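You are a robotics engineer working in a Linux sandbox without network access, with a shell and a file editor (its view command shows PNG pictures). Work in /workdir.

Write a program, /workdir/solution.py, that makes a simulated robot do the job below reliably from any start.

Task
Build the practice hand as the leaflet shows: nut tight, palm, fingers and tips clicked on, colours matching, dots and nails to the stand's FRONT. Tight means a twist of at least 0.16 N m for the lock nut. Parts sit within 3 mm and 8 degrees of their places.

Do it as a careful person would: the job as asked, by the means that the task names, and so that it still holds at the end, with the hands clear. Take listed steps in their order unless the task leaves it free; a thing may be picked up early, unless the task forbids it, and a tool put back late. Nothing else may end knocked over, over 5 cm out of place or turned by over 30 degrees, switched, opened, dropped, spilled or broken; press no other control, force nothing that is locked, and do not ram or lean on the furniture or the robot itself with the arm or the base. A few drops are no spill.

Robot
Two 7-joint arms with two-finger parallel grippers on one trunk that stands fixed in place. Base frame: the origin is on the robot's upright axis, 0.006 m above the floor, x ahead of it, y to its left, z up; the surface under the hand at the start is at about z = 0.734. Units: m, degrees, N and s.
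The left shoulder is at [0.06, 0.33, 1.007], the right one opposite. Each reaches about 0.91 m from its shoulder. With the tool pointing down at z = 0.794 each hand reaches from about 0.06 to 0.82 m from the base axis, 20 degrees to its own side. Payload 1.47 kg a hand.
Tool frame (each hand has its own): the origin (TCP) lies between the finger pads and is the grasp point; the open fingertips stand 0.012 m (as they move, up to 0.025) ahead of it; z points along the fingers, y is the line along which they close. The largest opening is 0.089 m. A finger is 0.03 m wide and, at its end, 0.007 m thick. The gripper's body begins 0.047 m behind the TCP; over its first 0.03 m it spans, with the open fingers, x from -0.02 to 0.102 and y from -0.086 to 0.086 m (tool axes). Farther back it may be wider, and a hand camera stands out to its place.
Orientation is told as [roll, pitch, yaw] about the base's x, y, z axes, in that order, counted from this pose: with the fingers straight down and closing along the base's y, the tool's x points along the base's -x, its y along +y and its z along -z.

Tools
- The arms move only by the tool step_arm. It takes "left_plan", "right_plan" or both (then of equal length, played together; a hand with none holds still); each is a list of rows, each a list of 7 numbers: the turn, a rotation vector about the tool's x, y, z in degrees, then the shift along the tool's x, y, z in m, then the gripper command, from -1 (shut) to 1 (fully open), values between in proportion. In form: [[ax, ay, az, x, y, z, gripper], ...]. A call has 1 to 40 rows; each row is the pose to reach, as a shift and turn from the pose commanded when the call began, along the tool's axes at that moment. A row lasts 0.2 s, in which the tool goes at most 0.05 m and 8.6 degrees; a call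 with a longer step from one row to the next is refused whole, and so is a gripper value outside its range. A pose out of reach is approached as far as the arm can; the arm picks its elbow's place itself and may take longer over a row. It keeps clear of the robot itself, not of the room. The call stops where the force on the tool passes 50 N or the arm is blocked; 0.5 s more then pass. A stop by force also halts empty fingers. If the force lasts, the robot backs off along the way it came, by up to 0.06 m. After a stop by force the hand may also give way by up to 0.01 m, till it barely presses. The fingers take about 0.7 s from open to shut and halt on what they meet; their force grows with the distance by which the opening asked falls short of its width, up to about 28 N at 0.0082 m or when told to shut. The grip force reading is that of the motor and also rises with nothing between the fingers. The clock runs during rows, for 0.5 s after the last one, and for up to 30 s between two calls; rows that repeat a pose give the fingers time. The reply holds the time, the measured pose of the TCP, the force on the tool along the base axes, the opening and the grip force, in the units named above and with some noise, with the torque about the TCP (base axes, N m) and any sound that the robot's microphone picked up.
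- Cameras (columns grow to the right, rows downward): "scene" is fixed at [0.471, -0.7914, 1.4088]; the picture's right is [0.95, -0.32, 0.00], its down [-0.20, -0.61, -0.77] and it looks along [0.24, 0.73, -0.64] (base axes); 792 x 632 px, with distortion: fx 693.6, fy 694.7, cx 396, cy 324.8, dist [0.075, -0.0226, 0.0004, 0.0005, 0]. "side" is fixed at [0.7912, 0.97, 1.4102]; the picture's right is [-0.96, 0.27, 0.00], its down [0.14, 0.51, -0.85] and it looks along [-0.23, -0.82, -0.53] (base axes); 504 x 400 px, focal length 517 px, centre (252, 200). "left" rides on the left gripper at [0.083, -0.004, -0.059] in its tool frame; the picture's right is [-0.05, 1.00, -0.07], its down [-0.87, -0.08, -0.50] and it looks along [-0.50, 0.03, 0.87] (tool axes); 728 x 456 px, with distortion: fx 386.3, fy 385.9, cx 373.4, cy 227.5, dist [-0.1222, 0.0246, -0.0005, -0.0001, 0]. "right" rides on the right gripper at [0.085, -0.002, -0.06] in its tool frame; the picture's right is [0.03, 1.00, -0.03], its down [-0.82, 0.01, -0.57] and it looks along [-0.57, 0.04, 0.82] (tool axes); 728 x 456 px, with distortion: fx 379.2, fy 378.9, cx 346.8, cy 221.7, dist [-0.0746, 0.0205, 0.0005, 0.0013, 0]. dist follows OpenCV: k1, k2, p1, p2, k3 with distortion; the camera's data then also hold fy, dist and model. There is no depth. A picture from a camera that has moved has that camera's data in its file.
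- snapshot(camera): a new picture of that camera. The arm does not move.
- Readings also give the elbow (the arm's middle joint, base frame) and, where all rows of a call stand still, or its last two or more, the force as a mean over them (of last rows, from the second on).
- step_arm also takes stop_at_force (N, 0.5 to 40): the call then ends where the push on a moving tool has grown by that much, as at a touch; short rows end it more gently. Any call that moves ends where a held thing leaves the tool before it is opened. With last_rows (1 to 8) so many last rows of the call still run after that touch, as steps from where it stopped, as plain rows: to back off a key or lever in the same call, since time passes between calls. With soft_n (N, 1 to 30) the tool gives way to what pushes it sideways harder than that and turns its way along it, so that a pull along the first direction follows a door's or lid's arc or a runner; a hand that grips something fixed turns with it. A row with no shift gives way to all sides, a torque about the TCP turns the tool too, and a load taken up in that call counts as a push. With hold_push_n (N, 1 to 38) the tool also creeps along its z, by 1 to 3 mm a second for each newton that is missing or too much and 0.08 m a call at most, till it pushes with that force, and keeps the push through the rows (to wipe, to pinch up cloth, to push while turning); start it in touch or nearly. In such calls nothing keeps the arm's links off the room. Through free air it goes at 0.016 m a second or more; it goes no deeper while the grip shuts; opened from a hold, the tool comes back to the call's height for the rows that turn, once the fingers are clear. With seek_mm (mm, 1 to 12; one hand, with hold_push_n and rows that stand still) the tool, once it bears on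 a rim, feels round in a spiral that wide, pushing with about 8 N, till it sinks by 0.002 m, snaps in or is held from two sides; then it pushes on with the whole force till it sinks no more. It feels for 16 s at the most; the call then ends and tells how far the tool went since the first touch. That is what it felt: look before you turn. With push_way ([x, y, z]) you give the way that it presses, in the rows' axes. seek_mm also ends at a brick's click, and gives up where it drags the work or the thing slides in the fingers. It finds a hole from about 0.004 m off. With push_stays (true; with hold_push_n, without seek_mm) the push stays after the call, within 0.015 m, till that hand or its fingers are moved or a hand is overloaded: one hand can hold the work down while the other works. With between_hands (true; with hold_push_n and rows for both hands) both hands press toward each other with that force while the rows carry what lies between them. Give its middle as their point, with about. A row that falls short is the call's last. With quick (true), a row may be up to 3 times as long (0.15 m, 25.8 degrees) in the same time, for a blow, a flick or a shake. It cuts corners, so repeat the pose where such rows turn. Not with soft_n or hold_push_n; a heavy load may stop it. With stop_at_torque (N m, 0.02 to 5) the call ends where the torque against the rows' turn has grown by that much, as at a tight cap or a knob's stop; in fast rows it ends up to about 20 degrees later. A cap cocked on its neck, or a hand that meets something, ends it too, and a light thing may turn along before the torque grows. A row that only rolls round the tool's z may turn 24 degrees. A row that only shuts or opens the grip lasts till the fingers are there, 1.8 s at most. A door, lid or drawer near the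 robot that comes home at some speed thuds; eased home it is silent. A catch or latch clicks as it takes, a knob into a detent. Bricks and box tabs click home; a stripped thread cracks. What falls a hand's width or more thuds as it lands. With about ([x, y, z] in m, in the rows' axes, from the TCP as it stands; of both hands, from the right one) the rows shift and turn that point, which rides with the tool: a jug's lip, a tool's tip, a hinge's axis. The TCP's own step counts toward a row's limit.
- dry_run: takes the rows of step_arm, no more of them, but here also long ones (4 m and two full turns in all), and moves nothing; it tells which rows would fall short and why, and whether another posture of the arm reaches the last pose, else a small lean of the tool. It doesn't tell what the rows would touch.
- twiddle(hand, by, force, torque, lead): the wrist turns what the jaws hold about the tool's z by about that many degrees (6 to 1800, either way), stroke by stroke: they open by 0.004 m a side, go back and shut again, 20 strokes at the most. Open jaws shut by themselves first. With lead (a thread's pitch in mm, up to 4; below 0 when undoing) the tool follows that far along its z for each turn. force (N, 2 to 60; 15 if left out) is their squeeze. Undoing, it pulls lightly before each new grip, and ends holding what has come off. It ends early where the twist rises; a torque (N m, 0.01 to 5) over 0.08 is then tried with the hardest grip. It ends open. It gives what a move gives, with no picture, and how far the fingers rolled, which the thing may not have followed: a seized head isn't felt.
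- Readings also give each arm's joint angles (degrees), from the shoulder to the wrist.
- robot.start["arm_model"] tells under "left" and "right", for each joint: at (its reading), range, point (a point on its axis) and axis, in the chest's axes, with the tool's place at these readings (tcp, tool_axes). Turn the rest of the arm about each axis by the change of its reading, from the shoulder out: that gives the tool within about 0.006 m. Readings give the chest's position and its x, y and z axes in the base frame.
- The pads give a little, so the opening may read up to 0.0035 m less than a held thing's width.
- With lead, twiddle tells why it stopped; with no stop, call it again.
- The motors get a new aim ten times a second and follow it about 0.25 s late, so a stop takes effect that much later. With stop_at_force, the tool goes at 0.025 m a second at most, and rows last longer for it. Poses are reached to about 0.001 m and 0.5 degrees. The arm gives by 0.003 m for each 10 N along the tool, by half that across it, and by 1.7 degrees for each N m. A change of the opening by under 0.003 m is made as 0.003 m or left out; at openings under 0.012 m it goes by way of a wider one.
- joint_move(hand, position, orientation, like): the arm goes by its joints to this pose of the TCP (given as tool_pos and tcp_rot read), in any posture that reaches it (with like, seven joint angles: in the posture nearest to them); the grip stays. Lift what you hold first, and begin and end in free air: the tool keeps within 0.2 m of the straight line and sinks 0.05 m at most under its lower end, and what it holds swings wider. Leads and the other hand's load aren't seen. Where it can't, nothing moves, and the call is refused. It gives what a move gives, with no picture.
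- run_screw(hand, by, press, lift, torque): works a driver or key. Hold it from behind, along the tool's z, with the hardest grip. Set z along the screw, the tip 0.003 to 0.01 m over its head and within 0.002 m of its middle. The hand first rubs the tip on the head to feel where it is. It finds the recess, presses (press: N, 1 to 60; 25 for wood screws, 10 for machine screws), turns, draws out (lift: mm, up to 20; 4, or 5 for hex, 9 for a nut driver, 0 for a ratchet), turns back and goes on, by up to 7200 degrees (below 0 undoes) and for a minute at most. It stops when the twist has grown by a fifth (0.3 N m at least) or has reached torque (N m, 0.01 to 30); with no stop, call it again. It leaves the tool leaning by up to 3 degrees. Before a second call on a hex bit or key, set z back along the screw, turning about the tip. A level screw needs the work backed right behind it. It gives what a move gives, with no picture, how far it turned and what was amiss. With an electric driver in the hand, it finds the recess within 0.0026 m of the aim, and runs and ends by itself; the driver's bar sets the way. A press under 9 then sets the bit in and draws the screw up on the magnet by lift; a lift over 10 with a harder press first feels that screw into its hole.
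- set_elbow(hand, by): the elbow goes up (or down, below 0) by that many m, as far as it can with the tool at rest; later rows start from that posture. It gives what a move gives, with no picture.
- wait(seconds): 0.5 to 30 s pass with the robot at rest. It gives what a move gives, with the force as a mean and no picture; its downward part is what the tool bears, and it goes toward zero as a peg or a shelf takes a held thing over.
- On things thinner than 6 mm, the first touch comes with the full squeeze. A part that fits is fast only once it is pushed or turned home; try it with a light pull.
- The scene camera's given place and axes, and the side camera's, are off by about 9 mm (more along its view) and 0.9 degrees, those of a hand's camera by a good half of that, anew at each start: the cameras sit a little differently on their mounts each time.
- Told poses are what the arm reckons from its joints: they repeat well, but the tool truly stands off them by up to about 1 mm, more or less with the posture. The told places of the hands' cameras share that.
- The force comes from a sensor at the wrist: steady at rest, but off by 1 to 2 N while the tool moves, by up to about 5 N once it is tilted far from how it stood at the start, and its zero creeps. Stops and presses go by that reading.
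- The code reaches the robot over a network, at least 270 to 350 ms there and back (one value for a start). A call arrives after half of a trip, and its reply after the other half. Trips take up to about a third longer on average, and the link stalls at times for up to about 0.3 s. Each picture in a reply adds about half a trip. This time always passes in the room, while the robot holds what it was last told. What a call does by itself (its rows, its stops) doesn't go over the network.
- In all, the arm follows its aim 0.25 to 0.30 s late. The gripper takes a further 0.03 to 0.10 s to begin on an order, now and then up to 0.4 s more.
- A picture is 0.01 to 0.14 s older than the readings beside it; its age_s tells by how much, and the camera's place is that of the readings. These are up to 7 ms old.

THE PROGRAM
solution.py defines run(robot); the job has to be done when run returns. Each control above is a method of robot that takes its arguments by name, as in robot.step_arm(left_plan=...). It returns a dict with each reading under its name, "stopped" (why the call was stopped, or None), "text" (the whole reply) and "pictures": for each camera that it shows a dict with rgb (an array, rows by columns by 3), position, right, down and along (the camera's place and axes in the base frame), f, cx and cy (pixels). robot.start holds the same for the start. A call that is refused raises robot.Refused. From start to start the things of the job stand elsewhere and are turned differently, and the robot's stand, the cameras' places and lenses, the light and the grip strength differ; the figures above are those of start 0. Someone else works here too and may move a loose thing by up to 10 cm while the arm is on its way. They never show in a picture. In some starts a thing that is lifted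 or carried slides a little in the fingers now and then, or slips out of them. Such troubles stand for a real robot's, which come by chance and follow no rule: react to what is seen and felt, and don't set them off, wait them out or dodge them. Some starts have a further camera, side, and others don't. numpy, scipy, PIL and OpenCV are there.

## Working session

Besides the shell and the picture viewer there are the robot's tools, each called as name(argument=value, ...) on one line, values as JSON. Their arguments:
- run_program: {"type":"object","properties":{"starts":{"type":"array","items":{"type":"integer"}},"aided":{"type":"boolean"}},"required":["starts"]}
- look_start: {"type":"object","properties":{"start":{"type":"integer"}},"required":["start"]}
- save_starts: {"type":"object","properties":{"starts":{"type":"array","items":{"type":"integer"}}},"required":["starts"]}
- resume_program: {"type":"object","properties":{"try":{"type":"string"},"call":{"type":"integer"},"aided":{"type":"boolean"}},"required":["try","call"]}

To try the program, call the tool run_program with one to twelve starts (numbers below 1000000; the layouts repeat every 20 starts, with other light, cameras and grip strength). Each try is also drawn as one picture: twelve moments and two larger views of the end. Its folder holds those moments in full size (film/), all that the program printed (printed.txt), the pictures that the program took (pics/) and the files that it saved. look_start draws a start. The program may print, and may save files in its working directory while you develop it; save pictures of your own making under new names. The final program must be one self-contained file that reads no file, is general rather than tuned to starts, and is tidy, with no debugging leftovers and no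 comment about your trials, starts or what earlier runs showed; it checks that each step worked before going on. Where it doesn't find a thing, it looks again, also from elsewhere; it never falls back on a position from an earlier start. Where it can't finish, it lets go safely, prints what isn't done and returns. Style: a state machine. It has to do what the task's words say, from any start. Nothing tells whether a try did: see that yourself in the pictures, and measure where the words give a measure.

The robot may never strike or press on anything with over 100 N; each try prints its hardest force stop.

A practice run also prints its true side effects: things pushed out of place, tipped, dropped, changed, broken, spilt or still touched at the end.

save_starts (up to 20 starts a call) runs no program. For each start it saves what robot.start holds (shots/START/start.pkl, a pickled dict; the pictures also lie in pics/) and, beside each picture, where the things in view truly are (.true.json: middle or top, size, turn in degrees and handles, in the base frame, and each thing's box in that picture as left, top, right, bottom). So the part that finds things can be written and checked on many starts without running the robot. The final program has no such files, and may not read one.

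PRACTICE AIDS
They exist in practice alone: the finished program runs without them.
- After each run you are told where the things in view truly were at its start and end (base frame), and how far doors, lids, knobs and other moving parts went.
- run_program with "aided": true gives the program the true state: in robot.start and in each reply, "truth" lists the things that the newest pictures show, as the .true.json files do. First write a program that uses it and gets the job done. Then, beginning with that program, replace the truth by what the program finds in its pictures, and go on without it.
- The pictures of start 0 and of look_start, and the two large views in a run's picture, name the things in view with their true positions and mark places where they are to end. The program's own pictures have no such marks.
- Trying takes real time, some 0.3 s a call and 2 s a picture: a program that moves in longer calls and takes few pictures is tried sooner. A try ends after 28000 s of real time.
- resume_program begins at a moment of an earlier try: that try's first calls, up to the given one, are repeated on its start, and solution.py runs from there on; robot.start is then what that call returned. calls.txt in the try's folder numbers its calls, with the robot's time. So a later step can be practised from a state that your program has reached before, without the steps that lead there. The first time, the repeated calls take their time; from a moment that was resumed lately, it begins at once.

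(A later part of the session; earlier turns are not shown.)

```bash
cd /workdir && ls -la . src dev && wc -l src/*.py && cat src/a_geometry.py src/b_solids.py src/c_parts.py
```

```text
.:
total 76
drwxr-xr-x 10 agent agent  4096 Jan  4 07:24 .
drwxr-xr-x 22 root  root   4096 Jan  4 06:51 ..
drwxr-xr-x  2 agent agent  4096 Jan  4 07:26 __pycache__
drwxr-xr-x  2 agent agent  4096 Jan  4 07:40 dev
drwxr-xr-x  2 agent agent  4096 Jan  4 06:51 pics
drwxr-xr-x 20 agent agent  4096 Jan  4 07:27 runs
drwxr-xr-x 42 agent agent  4096 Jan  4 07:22 shots
-rw-r--r--  1 agent agent 32866 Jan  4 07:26 solution.py
drwxr-xr-x  2 agent agent  4096 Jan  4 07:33 src
drwxr-xr-x  3 agent agent  4096 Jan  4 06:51 start0
drwxr-xr-x  2 agent agent  4096 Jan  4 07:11 v

dev:
total 5544
drwxr-xr-x  2 agent agent    4096 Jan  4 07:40 .
drwxr-xr-x 10 agent agent    4096 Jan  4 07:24 ..
-rw-r--r--  1 agent agent    2383 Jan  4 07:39 a.txt
-rw-r--r--  1 agent agent    3965 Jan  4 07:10 ba.py
-rw-r--r--  1 agent agent    9426 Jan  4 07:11 ba4.pkl
-rw-r--r--  1 agent agent    1862 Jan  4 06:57 base0.py
-rw-r--r--  1 agent agent    2552 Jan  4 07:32 boards.pkl
-rwxr-xr-x  1 agent agent     167 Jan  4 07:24 build.sh
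-rw-r--r--  1 agent agent  184879 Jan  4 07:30 cal.pkl
-rw-r--r--  1 agent agent     799 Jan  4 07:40 cal10.pkl
-rw-r--r--  1 agent agent     799 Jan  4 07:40 cal11.pkl
-rw-r--r--  1 agent agent     799 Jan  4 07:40 cal12.pkl
-rw-r--r--  1 agent agent     799 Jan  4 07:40 cal14.pkl
-rw-r--r--  1 agent agent     799 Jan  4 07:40 cal17.pkl
-rw-r--r--  1 agent agent     799 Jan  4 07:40 cal2.pkl
-rw-r--r--  1 agent agent     799 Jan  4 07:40 cal20.pkl
-rw-r--r--  1 agent agent     799 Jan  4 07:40 cal21.pkl
-rw-r--r--  1 agent agent     799 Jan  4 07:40 cal26.pkl
-rw-r--r--  1 agent agent     799 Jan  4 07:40 cal3.pkl
-rw-r--r--  1 agent agent     799 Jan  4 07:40 cal4.pkl
-rw-r--r--  1 agent agent     799 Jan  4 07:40 cal5.pkl
-rw-r--r--  1 agent agent     799 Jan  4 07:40 cal7.pkl
-rw-r--r--  1 agent agent     799 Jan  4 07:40 cal8.pkl
-rw-r--r--  1 agent agent     799 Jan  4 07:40 cal9.pkl
-rw-r--r--  1 agent agent    1540 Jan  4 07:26 col1.py
-rw-r--r--  1 agent agent 5226129 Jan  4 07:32 cols.pkl
-rw-r--r--  1 agent agent    1262 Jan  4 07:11 d4.py
-rw-r--r--  1 agent agent    2354 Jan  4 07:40 data.py
-rw-r--r--  1 agent agent    1423 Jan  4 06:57 ex1.py
-rw-r--r--  1 agent agent    1637 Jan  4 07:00 ex2.py
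-rw-r--r--  1 agent agent    2761 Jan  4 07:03 ex3.py
-rw-r--r--  1 agent agent    1151 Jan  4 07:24 fake.py
-rw-r--r--  1 agent agent    2362 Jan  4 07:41 found10.pkl
-rw-r--r--  1 agent agent    2362 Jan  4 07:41 found11.pkl
-rw-r--r--  1 agent agent    2362 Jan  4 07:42 found12.pkl
-rw-r--r--  1 agent agent    2362 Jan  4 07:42 found14.pkl
-rw-r--r--  1 agent agent    2362 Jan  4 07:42 found17.pkl
-rw-r--r--  1 agent agent    2362 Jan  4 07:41 found2.pkl
-rw-r--r--  1 agent agent    2362 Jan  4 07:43 found20.pkl
-rw-r--r--  1 agent agent    2362 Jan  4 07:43 found21.pkl
-rw-r--r--  1 agent agent    2362 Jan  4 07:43 found26.pkl
-rw-r--r--  1 agent agent    2362 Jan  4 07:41 found3.pkl
-rw-r--r--  1 agent agent    2362 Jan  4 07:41 found4.pkl
-rw-r--r--  1 agent agent    2362 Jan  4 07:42 found5.pkl
-rw-r--r--  1 agent agent    2203 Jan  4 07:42 found7.pkl
-rw-r--r--  1 agent agent    2362 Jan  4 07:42 found8.pkl
-rw-r--r--  1 agent agent    2362 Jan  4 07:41 found9.pkl
-rw-r--r--  1 agent agent    3141 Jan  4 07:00 kin0.py
-rw-r--r--  1 agent agent     878 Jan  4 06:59 mont.py
-rw-r--r--  1 agent agent     648 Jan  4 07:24 rel.py
-rw-r--r--  1 agent agent    3876 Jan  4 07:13 sf1.py
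-rw-r--r--  1 agent agent    2996 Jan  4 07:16 sf2.py
-rw-r--r--  1 agent agent     962 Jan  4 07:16 sf3.py
-rw-r--r--  1 agent agent    5071 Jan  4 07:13 shapefit.py
-rw-r--r--  1 agent agent     592 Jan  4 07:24 t1.py
-rw-r--r--  1 agent agent     632 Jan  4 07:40 t2.py
-rw-r--r--  1 agent agent     489 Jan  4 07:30 t3.py
-rw-r--r--  1 agent agent    2226 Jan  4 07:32 t4.py
-rw-r--r--  1 agent agent     836 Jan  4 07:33 t5.py
-rw-r--r--  1 agent agent    1136 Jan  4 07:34 t6.py
-rw-r--r--  1 agent agent     561 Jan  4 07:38 t7.py
-rw-r--r--  1 agent agent    3131 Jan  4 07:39 t8.py
-rw-r--r--  1 agent agent     724 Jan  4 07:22 truths.py

src:
total 92
drwxr-xr-x  2 agent agent  4096 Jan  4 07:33 .
drwxr-xr-x 10 agent agent  4096 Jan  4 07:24 ..
-rw-r--r--  1 agent agent  2931 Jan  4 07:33 a_geometry.py
-rw-r--r--  1 agent agent  5542 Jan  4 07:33 b_solids.py
-rw-r--r--  1 agent agent  4683 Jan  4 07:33 c_parts.py
-rw-r--r--  1 agent agent  9414 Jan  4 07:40 d_arm.py
-rw-r--r--  1 agent agent  5523 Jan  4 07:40 e_view.py
-rw-r--r--  1 agent agent  4779 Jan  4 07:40 f_fit.py
-rw-r--r--  1 agent agent  5876 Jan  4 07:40 g_calibrate.py
-rw-r--r--  1 agent agent  2076 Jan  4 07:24 h_bench.py
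-rw-r--r--  1 agent agent  7408 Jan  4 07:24 i_mover.py
-rw-r--r--  1 agent agent  3095 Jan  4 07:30 j_find.py
-rw-r--r--  1 agent agent 10297 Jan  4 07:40 k_parts_find.py
  116 src/a_geometry.py
  126 src/b_solids.py
  111 src/c_parts.py
  196 src/d_arm.py
  106 src/e_view.py
   94 src/f_fit.py
  109 src/g_calibrate.py
   41 src/h_bench.py
  155 src/i_mover.py
   57 src/j_find.py
  184 src/k_parts_find.py
 1295 total
"""Builds the practice hand: collar, sleeve, lock nut, palm, five fingers, five tips.

The parts are found by fitting their shapes to the hand cameras' pictures, grasps are planned
against what was seen, and each step is checked before the next begins.
Lengths are in mm and angles in degrees; a pose is a 4 x 4 matrix.
"""
import itertools
from copy import copy
from dataclasses import dataclass, field
from enum import Enum, auto
from functools import cached_property, lru_cache

import cv2
import numpy as np
from scipy import ndimage
from scipy.optimize import least_squares, linear_sum_assignment
from scipy.sparse import csr_matrix
from scipy.sparse.csgraph import dijkstra
from scipy.spatial import ConvexHull
from scipy.spatial.distance import cdist
from scipy.spatial.transform import Rotation

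X, Y, Z = np.eye(3)
WORLD = np.eye(4)
HANDS = ("left", "right")
OTHER = {"left": "right", "right": "left"}


# ---------------------------------------------------------------- geometry

def norm(v):
    return np.linalg.norm(v, axis=-1)


def unit(v):
    v = np.asarray(v, float)
    return v / np.maximum(norm(v), 1e-12)[..., None]


def wrap(angle):
    return (angle + 180) % 360 - 180


def heading(v):
    return np.degrees(np.arctan2(v[1], v[0]))


def angle_between(a, b):
    return np.degrees(np.arccos(np.clip(unit(a) @ unit(b), -1, 1)))


def rot(axis, angle):
    """Rotation matrices about the x (0), y (1) or z (2) axis."""
    a = np.radians(np.asarray(angle, float))
    i, j = (axis + 1) % 3, (axis + 2) % 3
    R = np.zeros(a.shape + (3, 3))
    R[..., axis, axis] = 1
    R[..., i, i] = R[..., j, j] = np.cos(a)
    R[..., j, i] = np.sin(a)
    R[..., i, j] = -R[..., j, i]
    return R


def turn(vector):
    return Rotation.from_rotvec(vector, degrees=True).as_matrix()


def turn_of(T):
    return Rotation.from_matrix(T[..., :3, :3]).as_rotvec(degrees=True)


def turn_onto(a, b):
    """The smallest rotation that takes direction a to direction b."""
    return turn(unit(np.cross(a, b)) * angle_between(a, b))


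def pose(R=WORLD[:3, :3], p=(0, 0, 0)):
    T = np.zeros(np.shape(R)[:-2] + (4, 4))
    T[..., :3, :3], T[..., :3, 3], T[..., 3, 3] = R, p, 1
    return T


def shift(v):
    return pose(p=v)


def inv(T):
    return pose(T[:3, :3].T, -T[:3, 3] @ T[:3, :3])


def apply(T, points):
    return np.asarray(points) @ T[:3, :3].T + T[:3, 3]


def about(R, point):
    """The rotation R about a point, as a pose."""
    return pose(R, point - R @ point)


def frame(z, x):
    """Axes with the given z, and x as near to the given one as it can be."""
    z = unit(z)
    y = unit(np.cross(z, x))
    return np.stack([np.cross(y, z), y, z], 1)


def apart(A, B):
    """The distance and the angle between two poses."""
    return norm(A[:3, 3] - B[:3, 3]), norm(turn_of(inv(A) @ B))


def blend(A, B, share):
    D = inv(A) @ B
    return A @ pose(turn(turn_of(D) * share), D[:3, 3] * share)


# ---------------------------------------------------------------- shapes

BEARINGS = rot(2, np.arange(120) * 137.508) @ rot(1, np.degrees(np.arccos(np.linspace(-0.992, 0.992, 120)))) @ Z


def ring(a, b, z, n=24, power=2.0, x=0.0):
    """A level superellipse with half axes a and b."""
    t = np.arange(n) * 2 * np.pi / n
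    c, s = np.cos(t), np.sin(t)
    return np.c_[x + a * np.sign(c) * abs(c) ** (2 / power),
                 b * np.sign(s) * abs(s) ** (2 / power), np.full(n, z)]


def box(xs, ys, zs):
    return np.array(list(itertools.product(xs, ys, zs)), float)


class Solid:
    """A convex body of one colour."""

    def __init__(self, colour, *corners):
        self.colour = colour
        self.corners = np.vstack(corners)
        self.middle = (self.corners.min(0) + self.corners.max(0)) / 2
        self.radius = norm(self.corners - self.middle).max()

    @cached_property
    def hull(self):
        return ConvexHull(self.corners)

    @cached_property
    def planes(self):
        return np.unique(self.hull.equations.round(5), axis=0)

    def distance(self, points):
        """A lower bound of the points' distance; negative inside."""
        return (points @ self.planes[:, :3].T + self.planes[:, 3]).max(-1)

    def crossed(self, points, eye, margin, behind=False):
        """Whether the sight lines to the points (with behind: also past them) meet the body."""
        way = unit(eye - points)
        hit = norm(np.cross(self.middle - points, way)) < self.radius + margin
        if hit.any():
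            height = points[hit] @ self.planes[:, :3].T + self.planes[:, 3] - margin
            slope = way[hit] @ self.planes[:, :3].T + 1e-9
            t = -height / slope
            enter = np.where(slope < 0, t, -np.inf).max(1)
            leave = np.minimum(np.where(slope > 0, t, np.inf).min(1), norm(eye - points[hit]))
            hit[hit] = leave > (enter if behind else np.maximum(enter, 0))
        return hit

    def surface(self, spacing):
        """Points spread over the surface, and their normals."""
        a, b, c = self.corners[self.hull.simplices].transpose(1, 0, 2)
        area = np.cumsum(norm(np.cross(b - a, c - a)) / 2)
        k = np.arange(int(area[-1] / spacing ** 2) + 12) + 0.5
        face = np.searchsorted(area, k / len(k) * area[-1])
        u, v = np.sqrt(k * 0.7548777 % 1)[:, None], (k * 0.5698403 % 1)[:, None]
        points = (1 - u) * a[face] + u * (1 - v) * b[face] + u * v * c[face]
        return points, self.hull.equations[face, :3]


class Mark:
    """A flat patch on a body (dot, hole, face), seen where the view is steep enough."""

    def __init__(self, colour, corners, normal, steep=0.35):
        self.colour, self.corners, self.normal, self.steep = colour, corners, normal, steep
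        self.middle = corners.mean(0)


class Shape:
    """A thing made of solids and marks. Its z runs up from its foot and its front is -y.

    rests lists how it can lie, each as a tilt onto its front after a roll about its own z.
    """

    def __init__(self, solids, marks=(), rests=((0, 0),), keyed=True):
        self.solids, self.marks, self.rests, self.keyed = list(solids), list(marks), rests, keyed
        self.corners = np.vstack([s.corners for s in self.solids])
        self.middle = (self.corners.min(0) + self.corners.max(0)) / 2
        self.radius = norm(self.corners - self.middle).max()
        self.height = self.corners[:, 2].max()

    @cached_property
    def cloud(self):
        return np.vstack([self.corners] + [s.surface(3.5)[0] for s in self.solids])

    @cached_property
    def sketch(self):
        return self.cloud[np.unique((self.cloud / 8).round(), axis=0, return_index=True)[1]]

    @cached_property
    def spots(self):
        """Surface samples by colour: points, normals scaled by area, and from which BEARINGS each is seen."""
        samples = {}
        for solid in self.solids:
            spacing = np.sqrt(solid.hull.area / 90) + 0.6
            points, normals = solid.surface(spacing)
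            bare = np.ones(len(points), bool)
            for mark in self.marks:
                if mark.colour != solid.colour:
                    bare &= norm(points - mark.middle) > norm(mark.corners - mark.middle).mean() + 0.8
            samples.setdefault(solid.colour, []).append(np.c_[points, normals * spacing ** 2][bare])
        for mark in self.marks:
            if all(mark.colour != solid.colour for solid in self.solids):
                points = np.r_[[mark.middle], mark.middle + 0.55 * (mark.corners - mark.middle)]
                area = 2.8 * norm(mark.corners - mark.middle).mean() ** 2 / len(points)
                samples.setdefault(mark.colour, []).append(np.c_[points, np.tile(mark.normal * area, (len(points), 1))])
        spots = {}
        for colour, rows in samples.items():
            points, normals = np.hsplit(np.vstack(rows), 2)
            raised = points + unit(normals) * (1.0 if colour != "hole" else 9.0)
            hidden = [np.any([s.crossed(raised, 1e3 * way, 0) for s in self.solids], 0) for way in BEARINGS]
            spots[colour] = points, normals, ~np.array(hidden)
        return spots

    def distance(self, points, within=30.0):
        """The least distance of the points from the shape, if it is under within."""
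        least = within
        for solid in self.solids:
            near = points[norm(points - solid.middle) < solid.radius + least]
            if len(near):
                least = min(least, solid.distance(near).min())
        return least


# ---------------------------------------------------------------- the kit

BOARD_X, BOARD_Y, BOARD_THICK = (-390, 390), (-130, 150), 8
ROD_TOP, THREAD_TOP = 108, 88


def peg(x, z, height, a, b, colour="white"):
    return Solid(colour, box((x - a, x + a), (-b, b), (z, z + height - 2)),
                 box((x - a + 0.8, x + a - 0.8), (0.8 - b, b - 0.8), (z + height,)))


def dot(colour, x, y, z, radius):
    return Mark(colour, ring(radius, radius, 0, 12)[:, [0, 2, 1]] + [x, y, z], -Y, 0.3)


def socket(a, b):
    return Mark("hole", box((-a, a), (-b, b), (0,)), -Z, 0.45)


def drum(colour, radius, height):
    return Solid(colour, ring(radius, radius, 0, 32), ring(radius, radius, height, 32))


def bore(top):
    return [Mark("hole", ring(6.2, 6.2, top, 16), Z, 0.55), Mark("hole", ring(6.2, 6.2, 0, 16), -Z, 0.55)]


def finger_shape(colour, a, length):
    b = 0.93 * a
    body = Solid("skin", ring(a, b, 0), ring(a, b, 0.55 * length), ring(0.92 * a, 0.92 * b, length))
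    return Shape([body, peg(0, length, 9, 3.5, 2.25)], [dot(colour, 0, -b - 0.4, 8.2, 3.7), socket(4.35, 2.9)],
                 rests=[(0, 0)] + [(90, roll) for roll in range(0, 360, 90)])


def tip_shape(colour, a):
    b = 0.92 * a
    body = [ring(s * a, s * b, z) for s, z in ((1, 0), (1, 12), (0.89, 20.2), (0.61, 25), (0.24, 26.9))]
    nail = [ring(0.75 * a * np.sin(t), 1.6 * np.sin(t), 13.5 * np.cos(t), 10) + [0, -0.92 * b, 20]
            for t in np.radians([8, 35, 62, 90, 118, 145, 172])]
    return Shape([Solid("skin", *body), Solid(colour, *nail)], [socket(3.85, 2.6)],
                 rests=[(0, 0), (87, 0)] + [(94, roll) for roll in (70, 135, 180, 225, 290)])


@dataclass(frozen=True)
class Digit:
    name: str
    colour: str
    x: float
    z: float
    half_width: float
    length: float


DIGITS = (Digit("thumb", "red", 61, 44, 10.5, 30), Digit("index", "pink", 34.5, 90, 9.0, 46),
          Digit("middle", "purple", 11.5, 90, 9.25, 55), Digit("ring", "teal", -11.5, 90, 8.85, 49),
          Digit("little", "yellow", -34.5, 90, 8.0, 34))


def palm_shape():
    wrist, *hand = [ring(a, b, z, 28, 3) for a, b, z in (
        (23.9, 17.8, 0), (28.4, 17.5, 19), (41, 16.6, 45), (46.8, 13.8, 77), (45.8, 10.9, 90))]
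    ball = [ring(a, b, z, 20, 2, x) for a, b, z, x in (
        (11.9, 14.6, 18.1, 33.3), (21.8, 13.4, 35.4, 49.7), (23.2, 12.2, 44, 50.9))]
    return Shape([Solid("skin", *hand), Solid("skin", wrist, hand[0]), Solid("skin", *ball)]
                 + [peg(d.x, d.z, 12, 4.05, 2.55) for d in DIGITS],
                 [dot(d.colour, min(d.x, 57), -14.3, d.z - 8, 4.3) for d in DIGITS] + [socket(5.3, 3.2)],
                 rests=[(0, 0), (93, 0), (93, 180)])


PALM = palm_shape()
COLLAR = Shape([drum("brass", 28.1, 14)], bore(6) + [Mark("brass", ring(24.2, 24.2, 14, 32), Z, 0.4)],
               rests=[(0, 0), (180, 0)], keyed=False)
SLEEVE = Shape([drum("skin", 23.5, 52)], bore(52) + [Mark("skin", ring(23.5, 23.5, 52, 32), Z, 0.3)],
               rests=[(0, 0), (90, 0)], keyed=False)
NUT = Shape([drum("black", 20.8, 12)], bore(12), keyed=False)
STAND = Shape([Solid("black", ring(61.3, 61.3, 0, 48), ring(61.7, 61.7, 15, 48), ring(58, 58, 18.5, 48)),
               Solid("steel", ring(5.8, 5.8, 18, 16), ring(5.8, 5.8, THREAD_TOP, 16)),
               peg(0, THREAD_TOP, ROD_TOP - THREAD_TOP, 4.75, 2.65, "steel")])
PINS = Shape([Solid("steel", box((-2.5, 2.5), (-2.5, 2.5), (0, 7)) + [side * x, y, 0])
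              for side, y in ((1, -60), (-1, 40)) for x in range(110, 331, 55)])
BOARD = Shape(STAND.solids, [Mark("grey", box(BOARD_X, BOARD_Y, (0,)), Z)])


@dataclass(eq=False)
class Part:
    """A part of the kit: where it is, and its seat on its parent (on the stand, if it has none)."""
    name: str
    shape: Shape
    seat: np.ndarray
    travel: float
    parent: "Part" = None
    pose: np.ndarray = None
    fitted: bool = False

    @property
    def centre(self):
        return apply(self.pose, self.shape.middle)


def make_kit():
    """The parts in the leaflet's order. A part's travel is how far it slides on from the first touch."""
    rings = [Part(name, shape, shift(z * Z), ROD_TOP - z)
             for name, shape, z in (("collar", COLLAR, 18.5), ("sleeve", SLEEVE, 24.5), ("nut", NUT, 76.5))]
    palm = Part("palm", PALM, shift(90 * Z), ROD_TOP - 90)
    fingers = [Part(f"{d.name} finger", finger_shape(d.colour, d.half_width, d.length), shift([d.x, 0, d.z]), 12, palm)
               for d in DIGITS]
    tips = [Part(f"{d.name} tip", tip_shape(d.colour, 0.92 * d.half_width), shift(d.length * Z), 9, finger)
            for d, finger in zip(DIGITS, fingers)]
    return rings + [palm] + fingers + tips
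```

```bash
cd /workdir && cat src/d_arm.py src/e_view.py src/f_fit.py
```

```text
# ---------------------------------------------------------------- the robot

FULL_OPEN = 88.8
TOOL_DOWN = np.diag([-1.0, 1.0, -1.0])


def fingertip(opening):
    """How far the fingertips stand ahead of the TCP; they swing on 55 mm links."""
    return np.sqrt(55 ** 2 - (opening / 2 - 9) ** 2) - 30


@lru_cache(maxsize=None)
def gripper_boxes(narrow, wide):
    """Boxes (low and high corner, tool axes) that hold the gripper between two openings; pads first."""
    far, near, y0, y1 = fingertip(max(narrow, min(wide, 18))), fingertip(wide), narrow / 2, wide / 2
    jaw = [((-16, y0, near - 39), (16, y1 + 6.6, far)),
           ((-9, y0 + 6, near - 41), (9, y1 + 13, far - 10)),
           ((-16, y0 + 4, -47), (16, y1 + 18, far - 39)),
           ((-8, y0 + 4, near - 70), (8, y1 + 31, far - 47)),
           ((-8, 20, -85), (8, 51 + 0.78 * y1, far - 58 - 0.35 * y0))]
    mirrored = [((a[0], -b[1], a[2]), (b[0], -a[1], b[2])) for a, b in jaw]
    body = [((-24, -51, -82), (38, 51, -46)), ((-38, -53, -175), (38, 53, -82)),
            ((-55, -19, -120), (-30, 19, -80)), ((30, -7, -125), (66, 7, -93)),
            ((66, -20, -105), (112, 20, -54))]
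    return np.array([b for pair in zip(jaw, mirrored) for b in pair] + body, float)


@lru_cache(maxsize=None)
def gripper_shape(opening, with_camera=True):
    boxes = gripper_boxes(opening, opening)
    return Shape([Solid(None, box(*b.T)) for b in (boxes if with_camera else boxes[:-2])])


def open_pads_shape():
    """The outline of the open jaws, exact enough to tell where a hand camera sits."""
    end, y, t = fingertip(FULL_OPEN), FULL_OPEN / 2, np.radians([0, 30, 60, 90])
    x, z = np.r_[12.15 + 3.85 * np.cos(t), 16], np.r_[end - 3.85 * (1 - np.sin(t)), end - 36]
    solids = []
    for side in (1, -1):
        layers = [np.c_[flip * x * (1 - bevel / 16), np.full(5, side * (y + depth)), z - bevel]
                  for depth, bevel in ((0.1, 1.15), (2.4, 0), (6.85, 0)) for flip in (1, -1)]
        solids += [Solid("black", *layers),
                   Solid("black", box((-9.3, 9.3), (side * (y + 6), side * (y + 12.9)), (end - 41, end - 10.3))),
                   Solid(None, box((-18, 18), (side * (y - 1), side * (y + 25)), (end - 70, end - 33)))]
    return Shape(solids)


class Trouble(Exception):
    """A step did not go as planned."""


class Kinematics:
    """Forward and inverse kinematics of one arm."""

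    UPPER, FORE, HAND = np.array([[52.5, 0, 293], [-77.5, 0, 342.5], [-76, 0, 246.9]])
    FLANGE = np.diag([-1.0, -1.0, 1.0])
    STRETCH = 645.0

    def __init__(self, model, chest):
        self.shoulder = (np.array(chest) + model["point"][0]) * 1e3
        self.low, self.high = np.array(model["range"]).T
        self.sense = np.where(np.arange(7) % 2, 1, np.sign(model["axis"][0][2]))
        self.zeros = np.zeros(7)

    def forward(self, joints):
        """The tool's pose, and the places of the elbow, the forearm's bend, the wrist and the hand's back."""
        q = np.moveaxis((joints + self.zeros) * self.sense, -1, 0)
        upper = rot(2, q[0]) @ rot(1, q[1]) @ rot(2, q[2])
        fore = upper @ rot(1, q[3])
        hand = fore @ rot(2, q[4]) @ rot(1, q[5])
        elbow = self.shoulder + upper @ self.UPPER
        wrist = elbow + fore @ self.FORE
        links = [elbow, elbow + fore @ [-77.5, 0, 110], wrist, wrist + hand @ [-76, 0, 0], wrist + hand @ [-76, 0, 60]]
        return pose(hand @ rot(2, q[6]) @ self.FLANGE, wrist + hand @ self.HAND), np.stack(links, -2)

    def told(self, joints):
        """The tool's pose as the robot reckons it, not knowing its joints' zero errors."""
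        return self.forward(joints - self.zeros)[0]

    def correction(self, joints):
        return inv(self.told(joints)) @ self.forward(joints)[0]

    def postures(self, T):
        """Joint angles that reach a pose, one set for each of many angles of the last joint."""
        q7 = np.repeat(np.arange(-171.0, 172, 2), 2)
        hand = T[:3, :3] @ self.FLANGE @ rot(2, -q7)
        wrist = T[:3, 3] - hand @ self.HAND - self.shoulder
        span, way = norm(wrist), unit(wrist)
        if span.min() > self.STRETCH:
            return np.zeros((0, 7))
        a, b = norm(self.UPPER), norm(self.FORE)
        with np.errstate(invalid="ignore"):
            q4 = np.degrees(np.arccos((span ** 2 - a * a - b * b) / (2 * a * b))) + angle_between(self.UPPER, self.FORE)
            local = self.UPPER + rot(1, q4) @ self.FORE
            lean = heading((local[:, 2], local[:, 0]))
            wx, wz = (way * hand[:, :, 0]).sum(1), (way * hand[:, :, 2]).sum(1)
            swing = np.degrees(np.arccos(np.cos(np.radians(q4 - lean)) / np.hypot(wx, wz)))
            q6 = wrap(heading((wz, -wx)) + swing * np.resize([1, -1], len(q7)))
        good = np.isfinite(q6) & (span < self.STRETCH)
        q4, q6, q7, hand, way, lean = (v[good] for v in (q4, q6, q7, hand, way, lean))
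        hinge = unit(np.cross(way, (hand @ rot(1, -q6))[:, :, 2]))
        upper = np.stack([np.cross(hinge, way), hinge, way], 2) @ rot(1, -lean)
        fore = upper @ rot(1, q4)
        q5 = heading(((hinge * hand[:, :, 1]).sum(1), -(fore[:, :, 0] * hand[:, :, 1]).sum(1)))
        q1, q3 = heading(upper[:, :2, 2].T), heading((-upper[:, 2, 0], upper[:, 2, 1]))
        q2 = np.degrees(np.arccos(np.clip(upper[:, 2, 2], -1, 1)))
        both = np.r_[np.c_[q1, q2, q3, q4, q5, q6, q7], np.c_[wrap(q1 + 180), -q2, wrap(q3 + 180), q4, q5, q6, q7]]
        both = both * self.sense - self.zeros
        return both[self.allowed(both)]

    def allowed(self, joints):
        return ((joints > self.low + 8) & (joints < self.high - 8)).all(-1)

    def strain(self, joints):
        """How awkward postures are: near a joint's end, stretched, or with the elbow low."""
        used = (2 * joints - self.low - self.high) / (self.high - self.low)
        elbow = self.forward(joints)[1][..., 0, 2] - self.shoulder[2]
        return (used ** 6).sum(-1) + (np.maximum(55 - joints[..., 3], 0) / 20) ** 2 + (300 - elbow) / 300

    def nudged(self, joints, offset):
        """The nearest posture that has the TCP shifted by offset, however the tool then points."""
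        goal = self.forward(joints)[0][:3, 3] + offset
        for _ in range(6):
            here, *moved = self.forward(joints + np.r_[np.zeros((1, 7)), np.eye(7)])[0][:, :3, 3]
            slope = moved - here
            joints = joints + slope @ np.linalg.solve(slope.T @ slope + np.eye(3), goal - here)
        return np.clip(joints, self.low + 9, self.high - 9)


class Rig:
    """The robot's controls and its latest readings."""

    def __init__(self, robot):
        self.robot, self.reading = robot, robot.start
        self.arms = {h: Kinematics(robot.start["arm_model"][h], robot.start["chest position"]) for h in HANDS}
        self.asked = {h: self.opening(h) for h in HANDS}

    def call(self, control, **arguments):
        try:
            reply = getattr(self.robot, control)(**arguments)
        except self.robot.Refused as refusal:
            raise Trouble(f"{control} was refused: {refusal}") from None
        if "left_tool_pos" in reply:
            self.reading = reply
        return reply

    def tool(self, hand):
        R = Rotation.from_euler("xyz", self.reading[f"{hand}_tcp_rot"], degrees=True).as_matrix()
        told = pose(R @ TOOL_DOWN, np.array(self.reading[f"{hand}_tool_pos"]) * 1e3)
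        return told @ self.arms[hand].correction(self.joints(hand))

    def joints(self, hand):
        return np.array(self.reading[f"{hand}_joint angles"])

    def opening(self, hand):
        return self.reading[f"{hand}_gripper_width"] * 1e3

    def force(self, hand):
        return np.array(self.reading[f"{hand}_ft_force"])

    def torque(self, hand, point):
        """The torque on the tool about a point, in N m."""
        lever = (self.tool(hand)[:3, 3] - point) / 1e3
        return np.array(self.reading[f"{hand}_torque"]) + np.cross(lever, self.force(hand))

    def row(self, hand, step=WORLD):
        return [*turn_of(step).tolist(), *(step[:3, 3] / 1e3).tolist(),
                float(np.clip(2 * self.asked[hand] / FULL_OPEN - 1, -1, 1))]

    def play(self, hand, rows, **options):
        return self.call("step_arm", **{f"{hand}_plan": rows}, **options)

    def glide(self, hand, *goals, pace=20.0, rest=0, **options):
        """Moves the tool along straight lines through the goals, by pace mm a row."""
        back = inv(self.tool(hand))
        steps, rows = [WORLD] + [back @ goal for goal in goals], []
        for A, B in itertools.pairwise(steps):
            distance, angle = apart(A, B)
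            count = int(max(distance / pace, angle / 6)) + 1
            rows += [self.row(hand, blend(A, B, (i + 1) / count)) for i in range(count)]
        rows += rows[-1:] * rest
        if len(rows) > 40:
            rows = [rows[i] for i in np.linspace(0, len(rows) - 1, 40).round().astype(int)]
        return self.play(hand, rows, **options)

    def jaws(self, hand, opening):
        self.asked[hand] = opening
        return self.play(hand, [self.row(hand)])

    def swing(self, hand, joints):
        T = self.arms[hand].told(joints)
        angles = Rotation.from_matrix(T[:3, :3] @ TOOL_DOWN).as_euler("xyz", degrees=True)
        return self.call("joint_move", hand=hand, position=(T[:3, 3] / 1e3).tolist(),
                         orientation=angles.tolist(), like=joints.tolist())


# ---------------------------------------------------------------- pictures

# Each colour's ranges of hue, saturation and lightness, reckoned from the board's grey.
COLOURS = {"skin": ((-64, -24), (0.17, 0.5), (-0.4, 2)), "brass": ((-95, -60), (0.45, 3), (-0.9, 2)),
           "black": ((-180, 180), (-1, 0.08), (-4, -0.33)), "white": ((-180, 180), (-1, 0.14), (0.2, 2)),
           "steel": ((-180, 180), (-1, 0.1), (-4, 2)), "hole": ((-180, 180), (-1, 3), (-4, -0.3)),
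           "red": ((-22, 8), (0.55, 3), (-0.9, 0.25)), "pink": ((3, 26), (0.3, 0.75), (0.0, 2)),
           "purple": ((38, 70), (0.2, 3), (-1.2, 0.5)), "teal": ((155, 215), (0.12, 3), (-1.2, 0.6)),
           "yellow": ((-95, -66), (0.42, 3), (-0.5, 2))}


def within(value, low, high, soft):
    """1 inside a range, falling to 0 over soft beyond it."""
    return np.clip(1 + np.minimum(value - low, high - value) / soft, 0, 1)


class View:
    """One picture with its camera."""

    def __init__(self, picture, hand=None, joints=None):
        self.hand, self.joints, self.tool = hand, joints, None
        self.rgb = np.ascontiguousarray(picture["rgb"], np.uint8)
        self.smooth = cv2.GaussianBlur(self.rgb.astype(np.float32), (0, 0), 0.7)
        self.size = np.array(self.rgb.shape[1::-1])
        self.focal = np.array([picture["f"], picture.get("fy", picture["f"])])
        self.centre = np.array([picture["cx"], picture["cy"]]) - 0.5
        self.dist = np.array(picture.get("dist", np.zeros(5)), float)
        axes = np.c_[picture["right"], picture["down"], picture["along"]]
        self.told = pose(Rotation.from_matrix(axes).as_matrix(), np.array(picture["position"]) * 1e3)
        self.pose = self.told
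        self.grey = np.ones(3)
        self.blockers, self.maps = [], {}

    def project(self, points, base=WORLD):
        c = apply(inv(self.pose) @ base, points)
        depth = np.maximum(c[..., 2], 1.0)
        x, y = np.clip(c[..., 0] / depth, -2.5, 2.5), np.clip(c[..., 1] / depth, -2.5, 2.5)
        k1, k2, p1, p2, k3 = self.dist
        r = np.minimum(x * x + y * y, 2.5)
        gain = 1 + r * (k1 + r * (k2 + r * k3)) + 2 * (p1 * y + p2 * x)
        return np.stack([x * gain + p2 * r, y * gain + p1 * r], -1) * self.focal + self.centre

    def rays(self, pixels):
        """The directions of pixels, in the camera's axes."""
        flat = ((np.asarray(pixels, float) - self.centre) / self.focal).reshape(-1, 1, 2)
        flat = cv2.undistortPointsIter(flat, np.eye(3), self.dist, None, None, (3, 30, 1e-8))
        return unit(np.c_[flat[:, 0], np.ones(len(flat))])

    def inside(self, pixels, border=3):
        return ((pixels > border) & (pixels < self.size - 1 - border)).all(-1)

    def shows(self, points, others=(), margin=1.0):
        """Which of the points are in the picture and behind no gripper or other thing."""
        shown = self.inside(self.project(points))
        eye, middle = self.pose[:3, 3], points.mean(0)
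        spread = norm(points - middle).max() + margin
        for shape, T in (*self.blockers, *others):
            back = inv(T)
            here, at, local = apply(back, eye), apply(back, middle), apply(back, points)
            way = unit(at - here)
            for solid in shape.solids:
                off = solid.middle - here
                if off @ off - (off @ way) ** 2 < (solid.radius + spread) ** 2:
                    shown &= ~solid.crossed(local, here, margin)
        return shown

    def covered(self, things, margin):
        """A mask of the pixels that things cover, widened by a margin in pixels."""
        mask = np.zeros(self.rgb.shape[:2], np.uint8)
        for shape, T in things:
            for solid in shape.solids:
                if apply(inv(self.pose) @ T, solid.corners)[:, 2].min() > 2:
                    hull = cv2.convexHull(self.project(solid.corners, T).round().astype(np.int32))
                    cv2.fillConvexPoly(mask, hull, 1)
                    cv2.polylines(mask, [hull], True, 1, 2 * margin + 1)
        return mask

    @cached_property
    def free(self):
        return self.covered(self.blockers, 4) == 0

    def sample(self, pixels):
        """The colours at pixels, scaled so that the board's grey is 1."""
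        flat = pixels.astype(np.float32).reshape(len(pixels), -1, 2)
        colours = cv2.remap(self.smooth, flat, None, cv2.INTER_LINEAR, borderMode=cv2.BORDER_REPLICATE)
        return colours.reshape(pixels.shape[:-1] + (3,)) / np.float32(self.grey)

    @cached_property
    def tones(self):
        """Each pixel's redness, blueness and lightness, as logarithms."""
        red, green, blue = cv2.split(np.log(self.smooth / np.float32(self.grey) + np.float32(0.05)))
        return cv2.merge([red - green, blue - green, np.maximum(red, np.maximum(green, blue))])

    def likeness(self, colour):
        """How well each pixel matches a colour, from 0 to 1."""
        if colour not in self.maps:
            (hue_low, hue_high), saturations, lightnesses = COLOURS[colour]
            redness, blueness, lightness = cv2.split(self.tones)
            saturation, hue = cv2.cartToPolar(redness, blueness, angleInDegrees=True)
            middle = (hue_low + hue_high) / 2
            self.maps[colour] = (within(middle + wrap(hue - middle), hue_low, hue_high, 10)
                                 * within(saturation, *saturations, max(0.06, 0.3 * saturations[0]))
                                 * within(lightness, *lightnesses, 0.2)).astype(np.float16)
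        return self.maps[colour]


# ---------------------------------------------------------------- fitting shapes to pictures

CONTRAST = np.array([[0.33, 0.33, 0.33], [1, -1, 0], [0.5, 0.5, -1]], np.float32).T


def outline(shape, T, view, others=()):
    """The visible points of a shape's outlines, in its own axes, and their normals in the picture."""
    eye, found = apply(inv(T), view.pose[:3, 3]), [np.zeros((0, 5))]
    for piece in shape.solids + shape.marks:
        flat = isinstance(piece, Mark)
        if piece.colour is None or flat and unit(eye - piece.middle) @ piece.normal < piece.steep:
            continue
        pixels = view.project(piece.corners, T)
        first = cv2.convexHull(pixels.astype(np.float32), returnPoints=False)[:, 0]
        second = np.roll(first, -1)
        sides = pixels[second] - pixels[first]
        run = np.r_[0, np.cumsum(norm(sides) + 1e-6)]
        count = int(min(run[-1] / 2.5, 150)) + 1
        at = (np.arange(count) + 0.5) / count * run[-1]
        k = np.searchsorted(run, at) - 1
        t = ((at - run[k]) / (run[k + 1] - run[k]))[:, None]
        points = piece.corners[first[k]] * (1 - t) + piece.corners[second[k]] * t
        hidden = np.zeros(count, bool)
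        for solid in shape.solids:
            if solid is not piece and not (flat and solid.distance(piece.middle) < 0.6):
                hidden |= solid.crossed(points, eye, -0.3 if flat else 0.3, behind=solid.colour == piece.colour)
        found.append(np.c_[points, unit(sides[k][:, ::-1] * [1, -1])][~hidden])
    found = np.vstack(found)
    if len(found):
        found = found[view.shows(apply(T, found[:, :3]), others)]
    return found[:, :3], found[:, 3:]


def edges(view, pixels, normals, reach):
    """How far along each normal the nearest strong edge lies, and how clear it is (0 to 1)."""
    steps = np.arange(-reach - 1.5, reach + 1.6, 0.5)
    line = pixels[:, None] + normals[:, None] * steps[:, None]
    along = (normals[:, ::-1] * [1, -1])[:, None]
    profile = (view.sample(line - along) + view.sample(line) + view.sample(line + along)) @ CONTRAST / 3
    slope, steps = norm(profile[:, 4:] - profile[:, :-4]), steps[3:-3]
    before, here, after = slope[:, :-2], slope[:, 1:-1], slope[:, 2:]
    merit = (here >= before) * (here > after) * here * np.exp(-0.85 * (steps / reach) ** 2)
    best = np.arange(len(merit)), merit.argmax(1)
    a, b, c = before[best], here[best], after[best]
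    offset = steps[best[1]] + 0.25 * np.clip((a - c) / np.minimum(a - 2 * b + c, -1e-9), -1, 1)
    return offset, np.clip((b - 0.04) / 0.15, 0, 1) * (merit[best] > 0)


def robust_step(slopes, offsets, trust, reach, spread, moved):
    """The least-squares step that explains the offsets, heeding no outliers and straying little from the start."""
    prior, step = 1 / np.maximum(spread, 1e-3) ** 2, np.zeros(len(moved))
    for scale in np.array([0.6, 0.4, 0.25, 0.25]) * reach:
        weighted = slopes.T * (trust / (1 + ((offsets - slopes @ step) / scale) ** 2))
        step = np.linalg.solve(weighted @ slopes + np.diag(prior), weighted @ offsets - prior * moved)
    return step


def refine(shape, T, views, spread, others=(), reaches=(6, 4, 3, 2, 2), axes=WORLD, pivot=None):
    """The pose near T that lays a shape's outlines on the pictures' edges.

    spread tells how far T may be off: three angles about the pivot and three lengths, along the given axes.
    """
    moved = np.zeros(6)
    centre = pose(axes[:3, :3], apply(T, shape.middle if pivot is None else pivot))

    def placed(x):
        return centre @ pose(turn(x[:3]), x[3:]) @ inv(centre) @ T

    for reach in reaches:
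        now, nearby = placed(moved), [placed(moved + d) for d in 0.01 * np.eye(6)]
        rows = [np.zeros((0, 8))]
        for view in views:
            points, normals = outline(shape, now, view, others)
            if len(points) > 3:
                pixels = view.project(points, now)
                slopes = [((view.project(points, P) - pixels) * normals).sum(1) * 100 for P in nearby]
                rows.append(np.column_stack([*slopes, *edges(view, pixels, normals, reach)]))
        rows = np.vstack(rows)
        moved += robust_step(rows[:, :6], rows[:, 6], 0.5 * rows[:, 7], reach, spread, moved)
    return placed(moved)


def support(shape, T, views, others=()):
    """The share of a shape's visible outlines that lies on edges of the pictures."""
    hits = [np.zeros(6)]
    for view in views:
        points, normals = outline(shape, T, view, others)
        if len(points):
            offset, clear = edges(view, view.project(points, T), normals, 4)
            slack = 0.7 + 0.4 * view.focal[0] / norm(T[:3, 3] - view.pose[:3, 3])
            hits.append(clear * np.exp(-0.5 * (offset / slack) ** 2))
    return np.concatenate(hits).mean()
```

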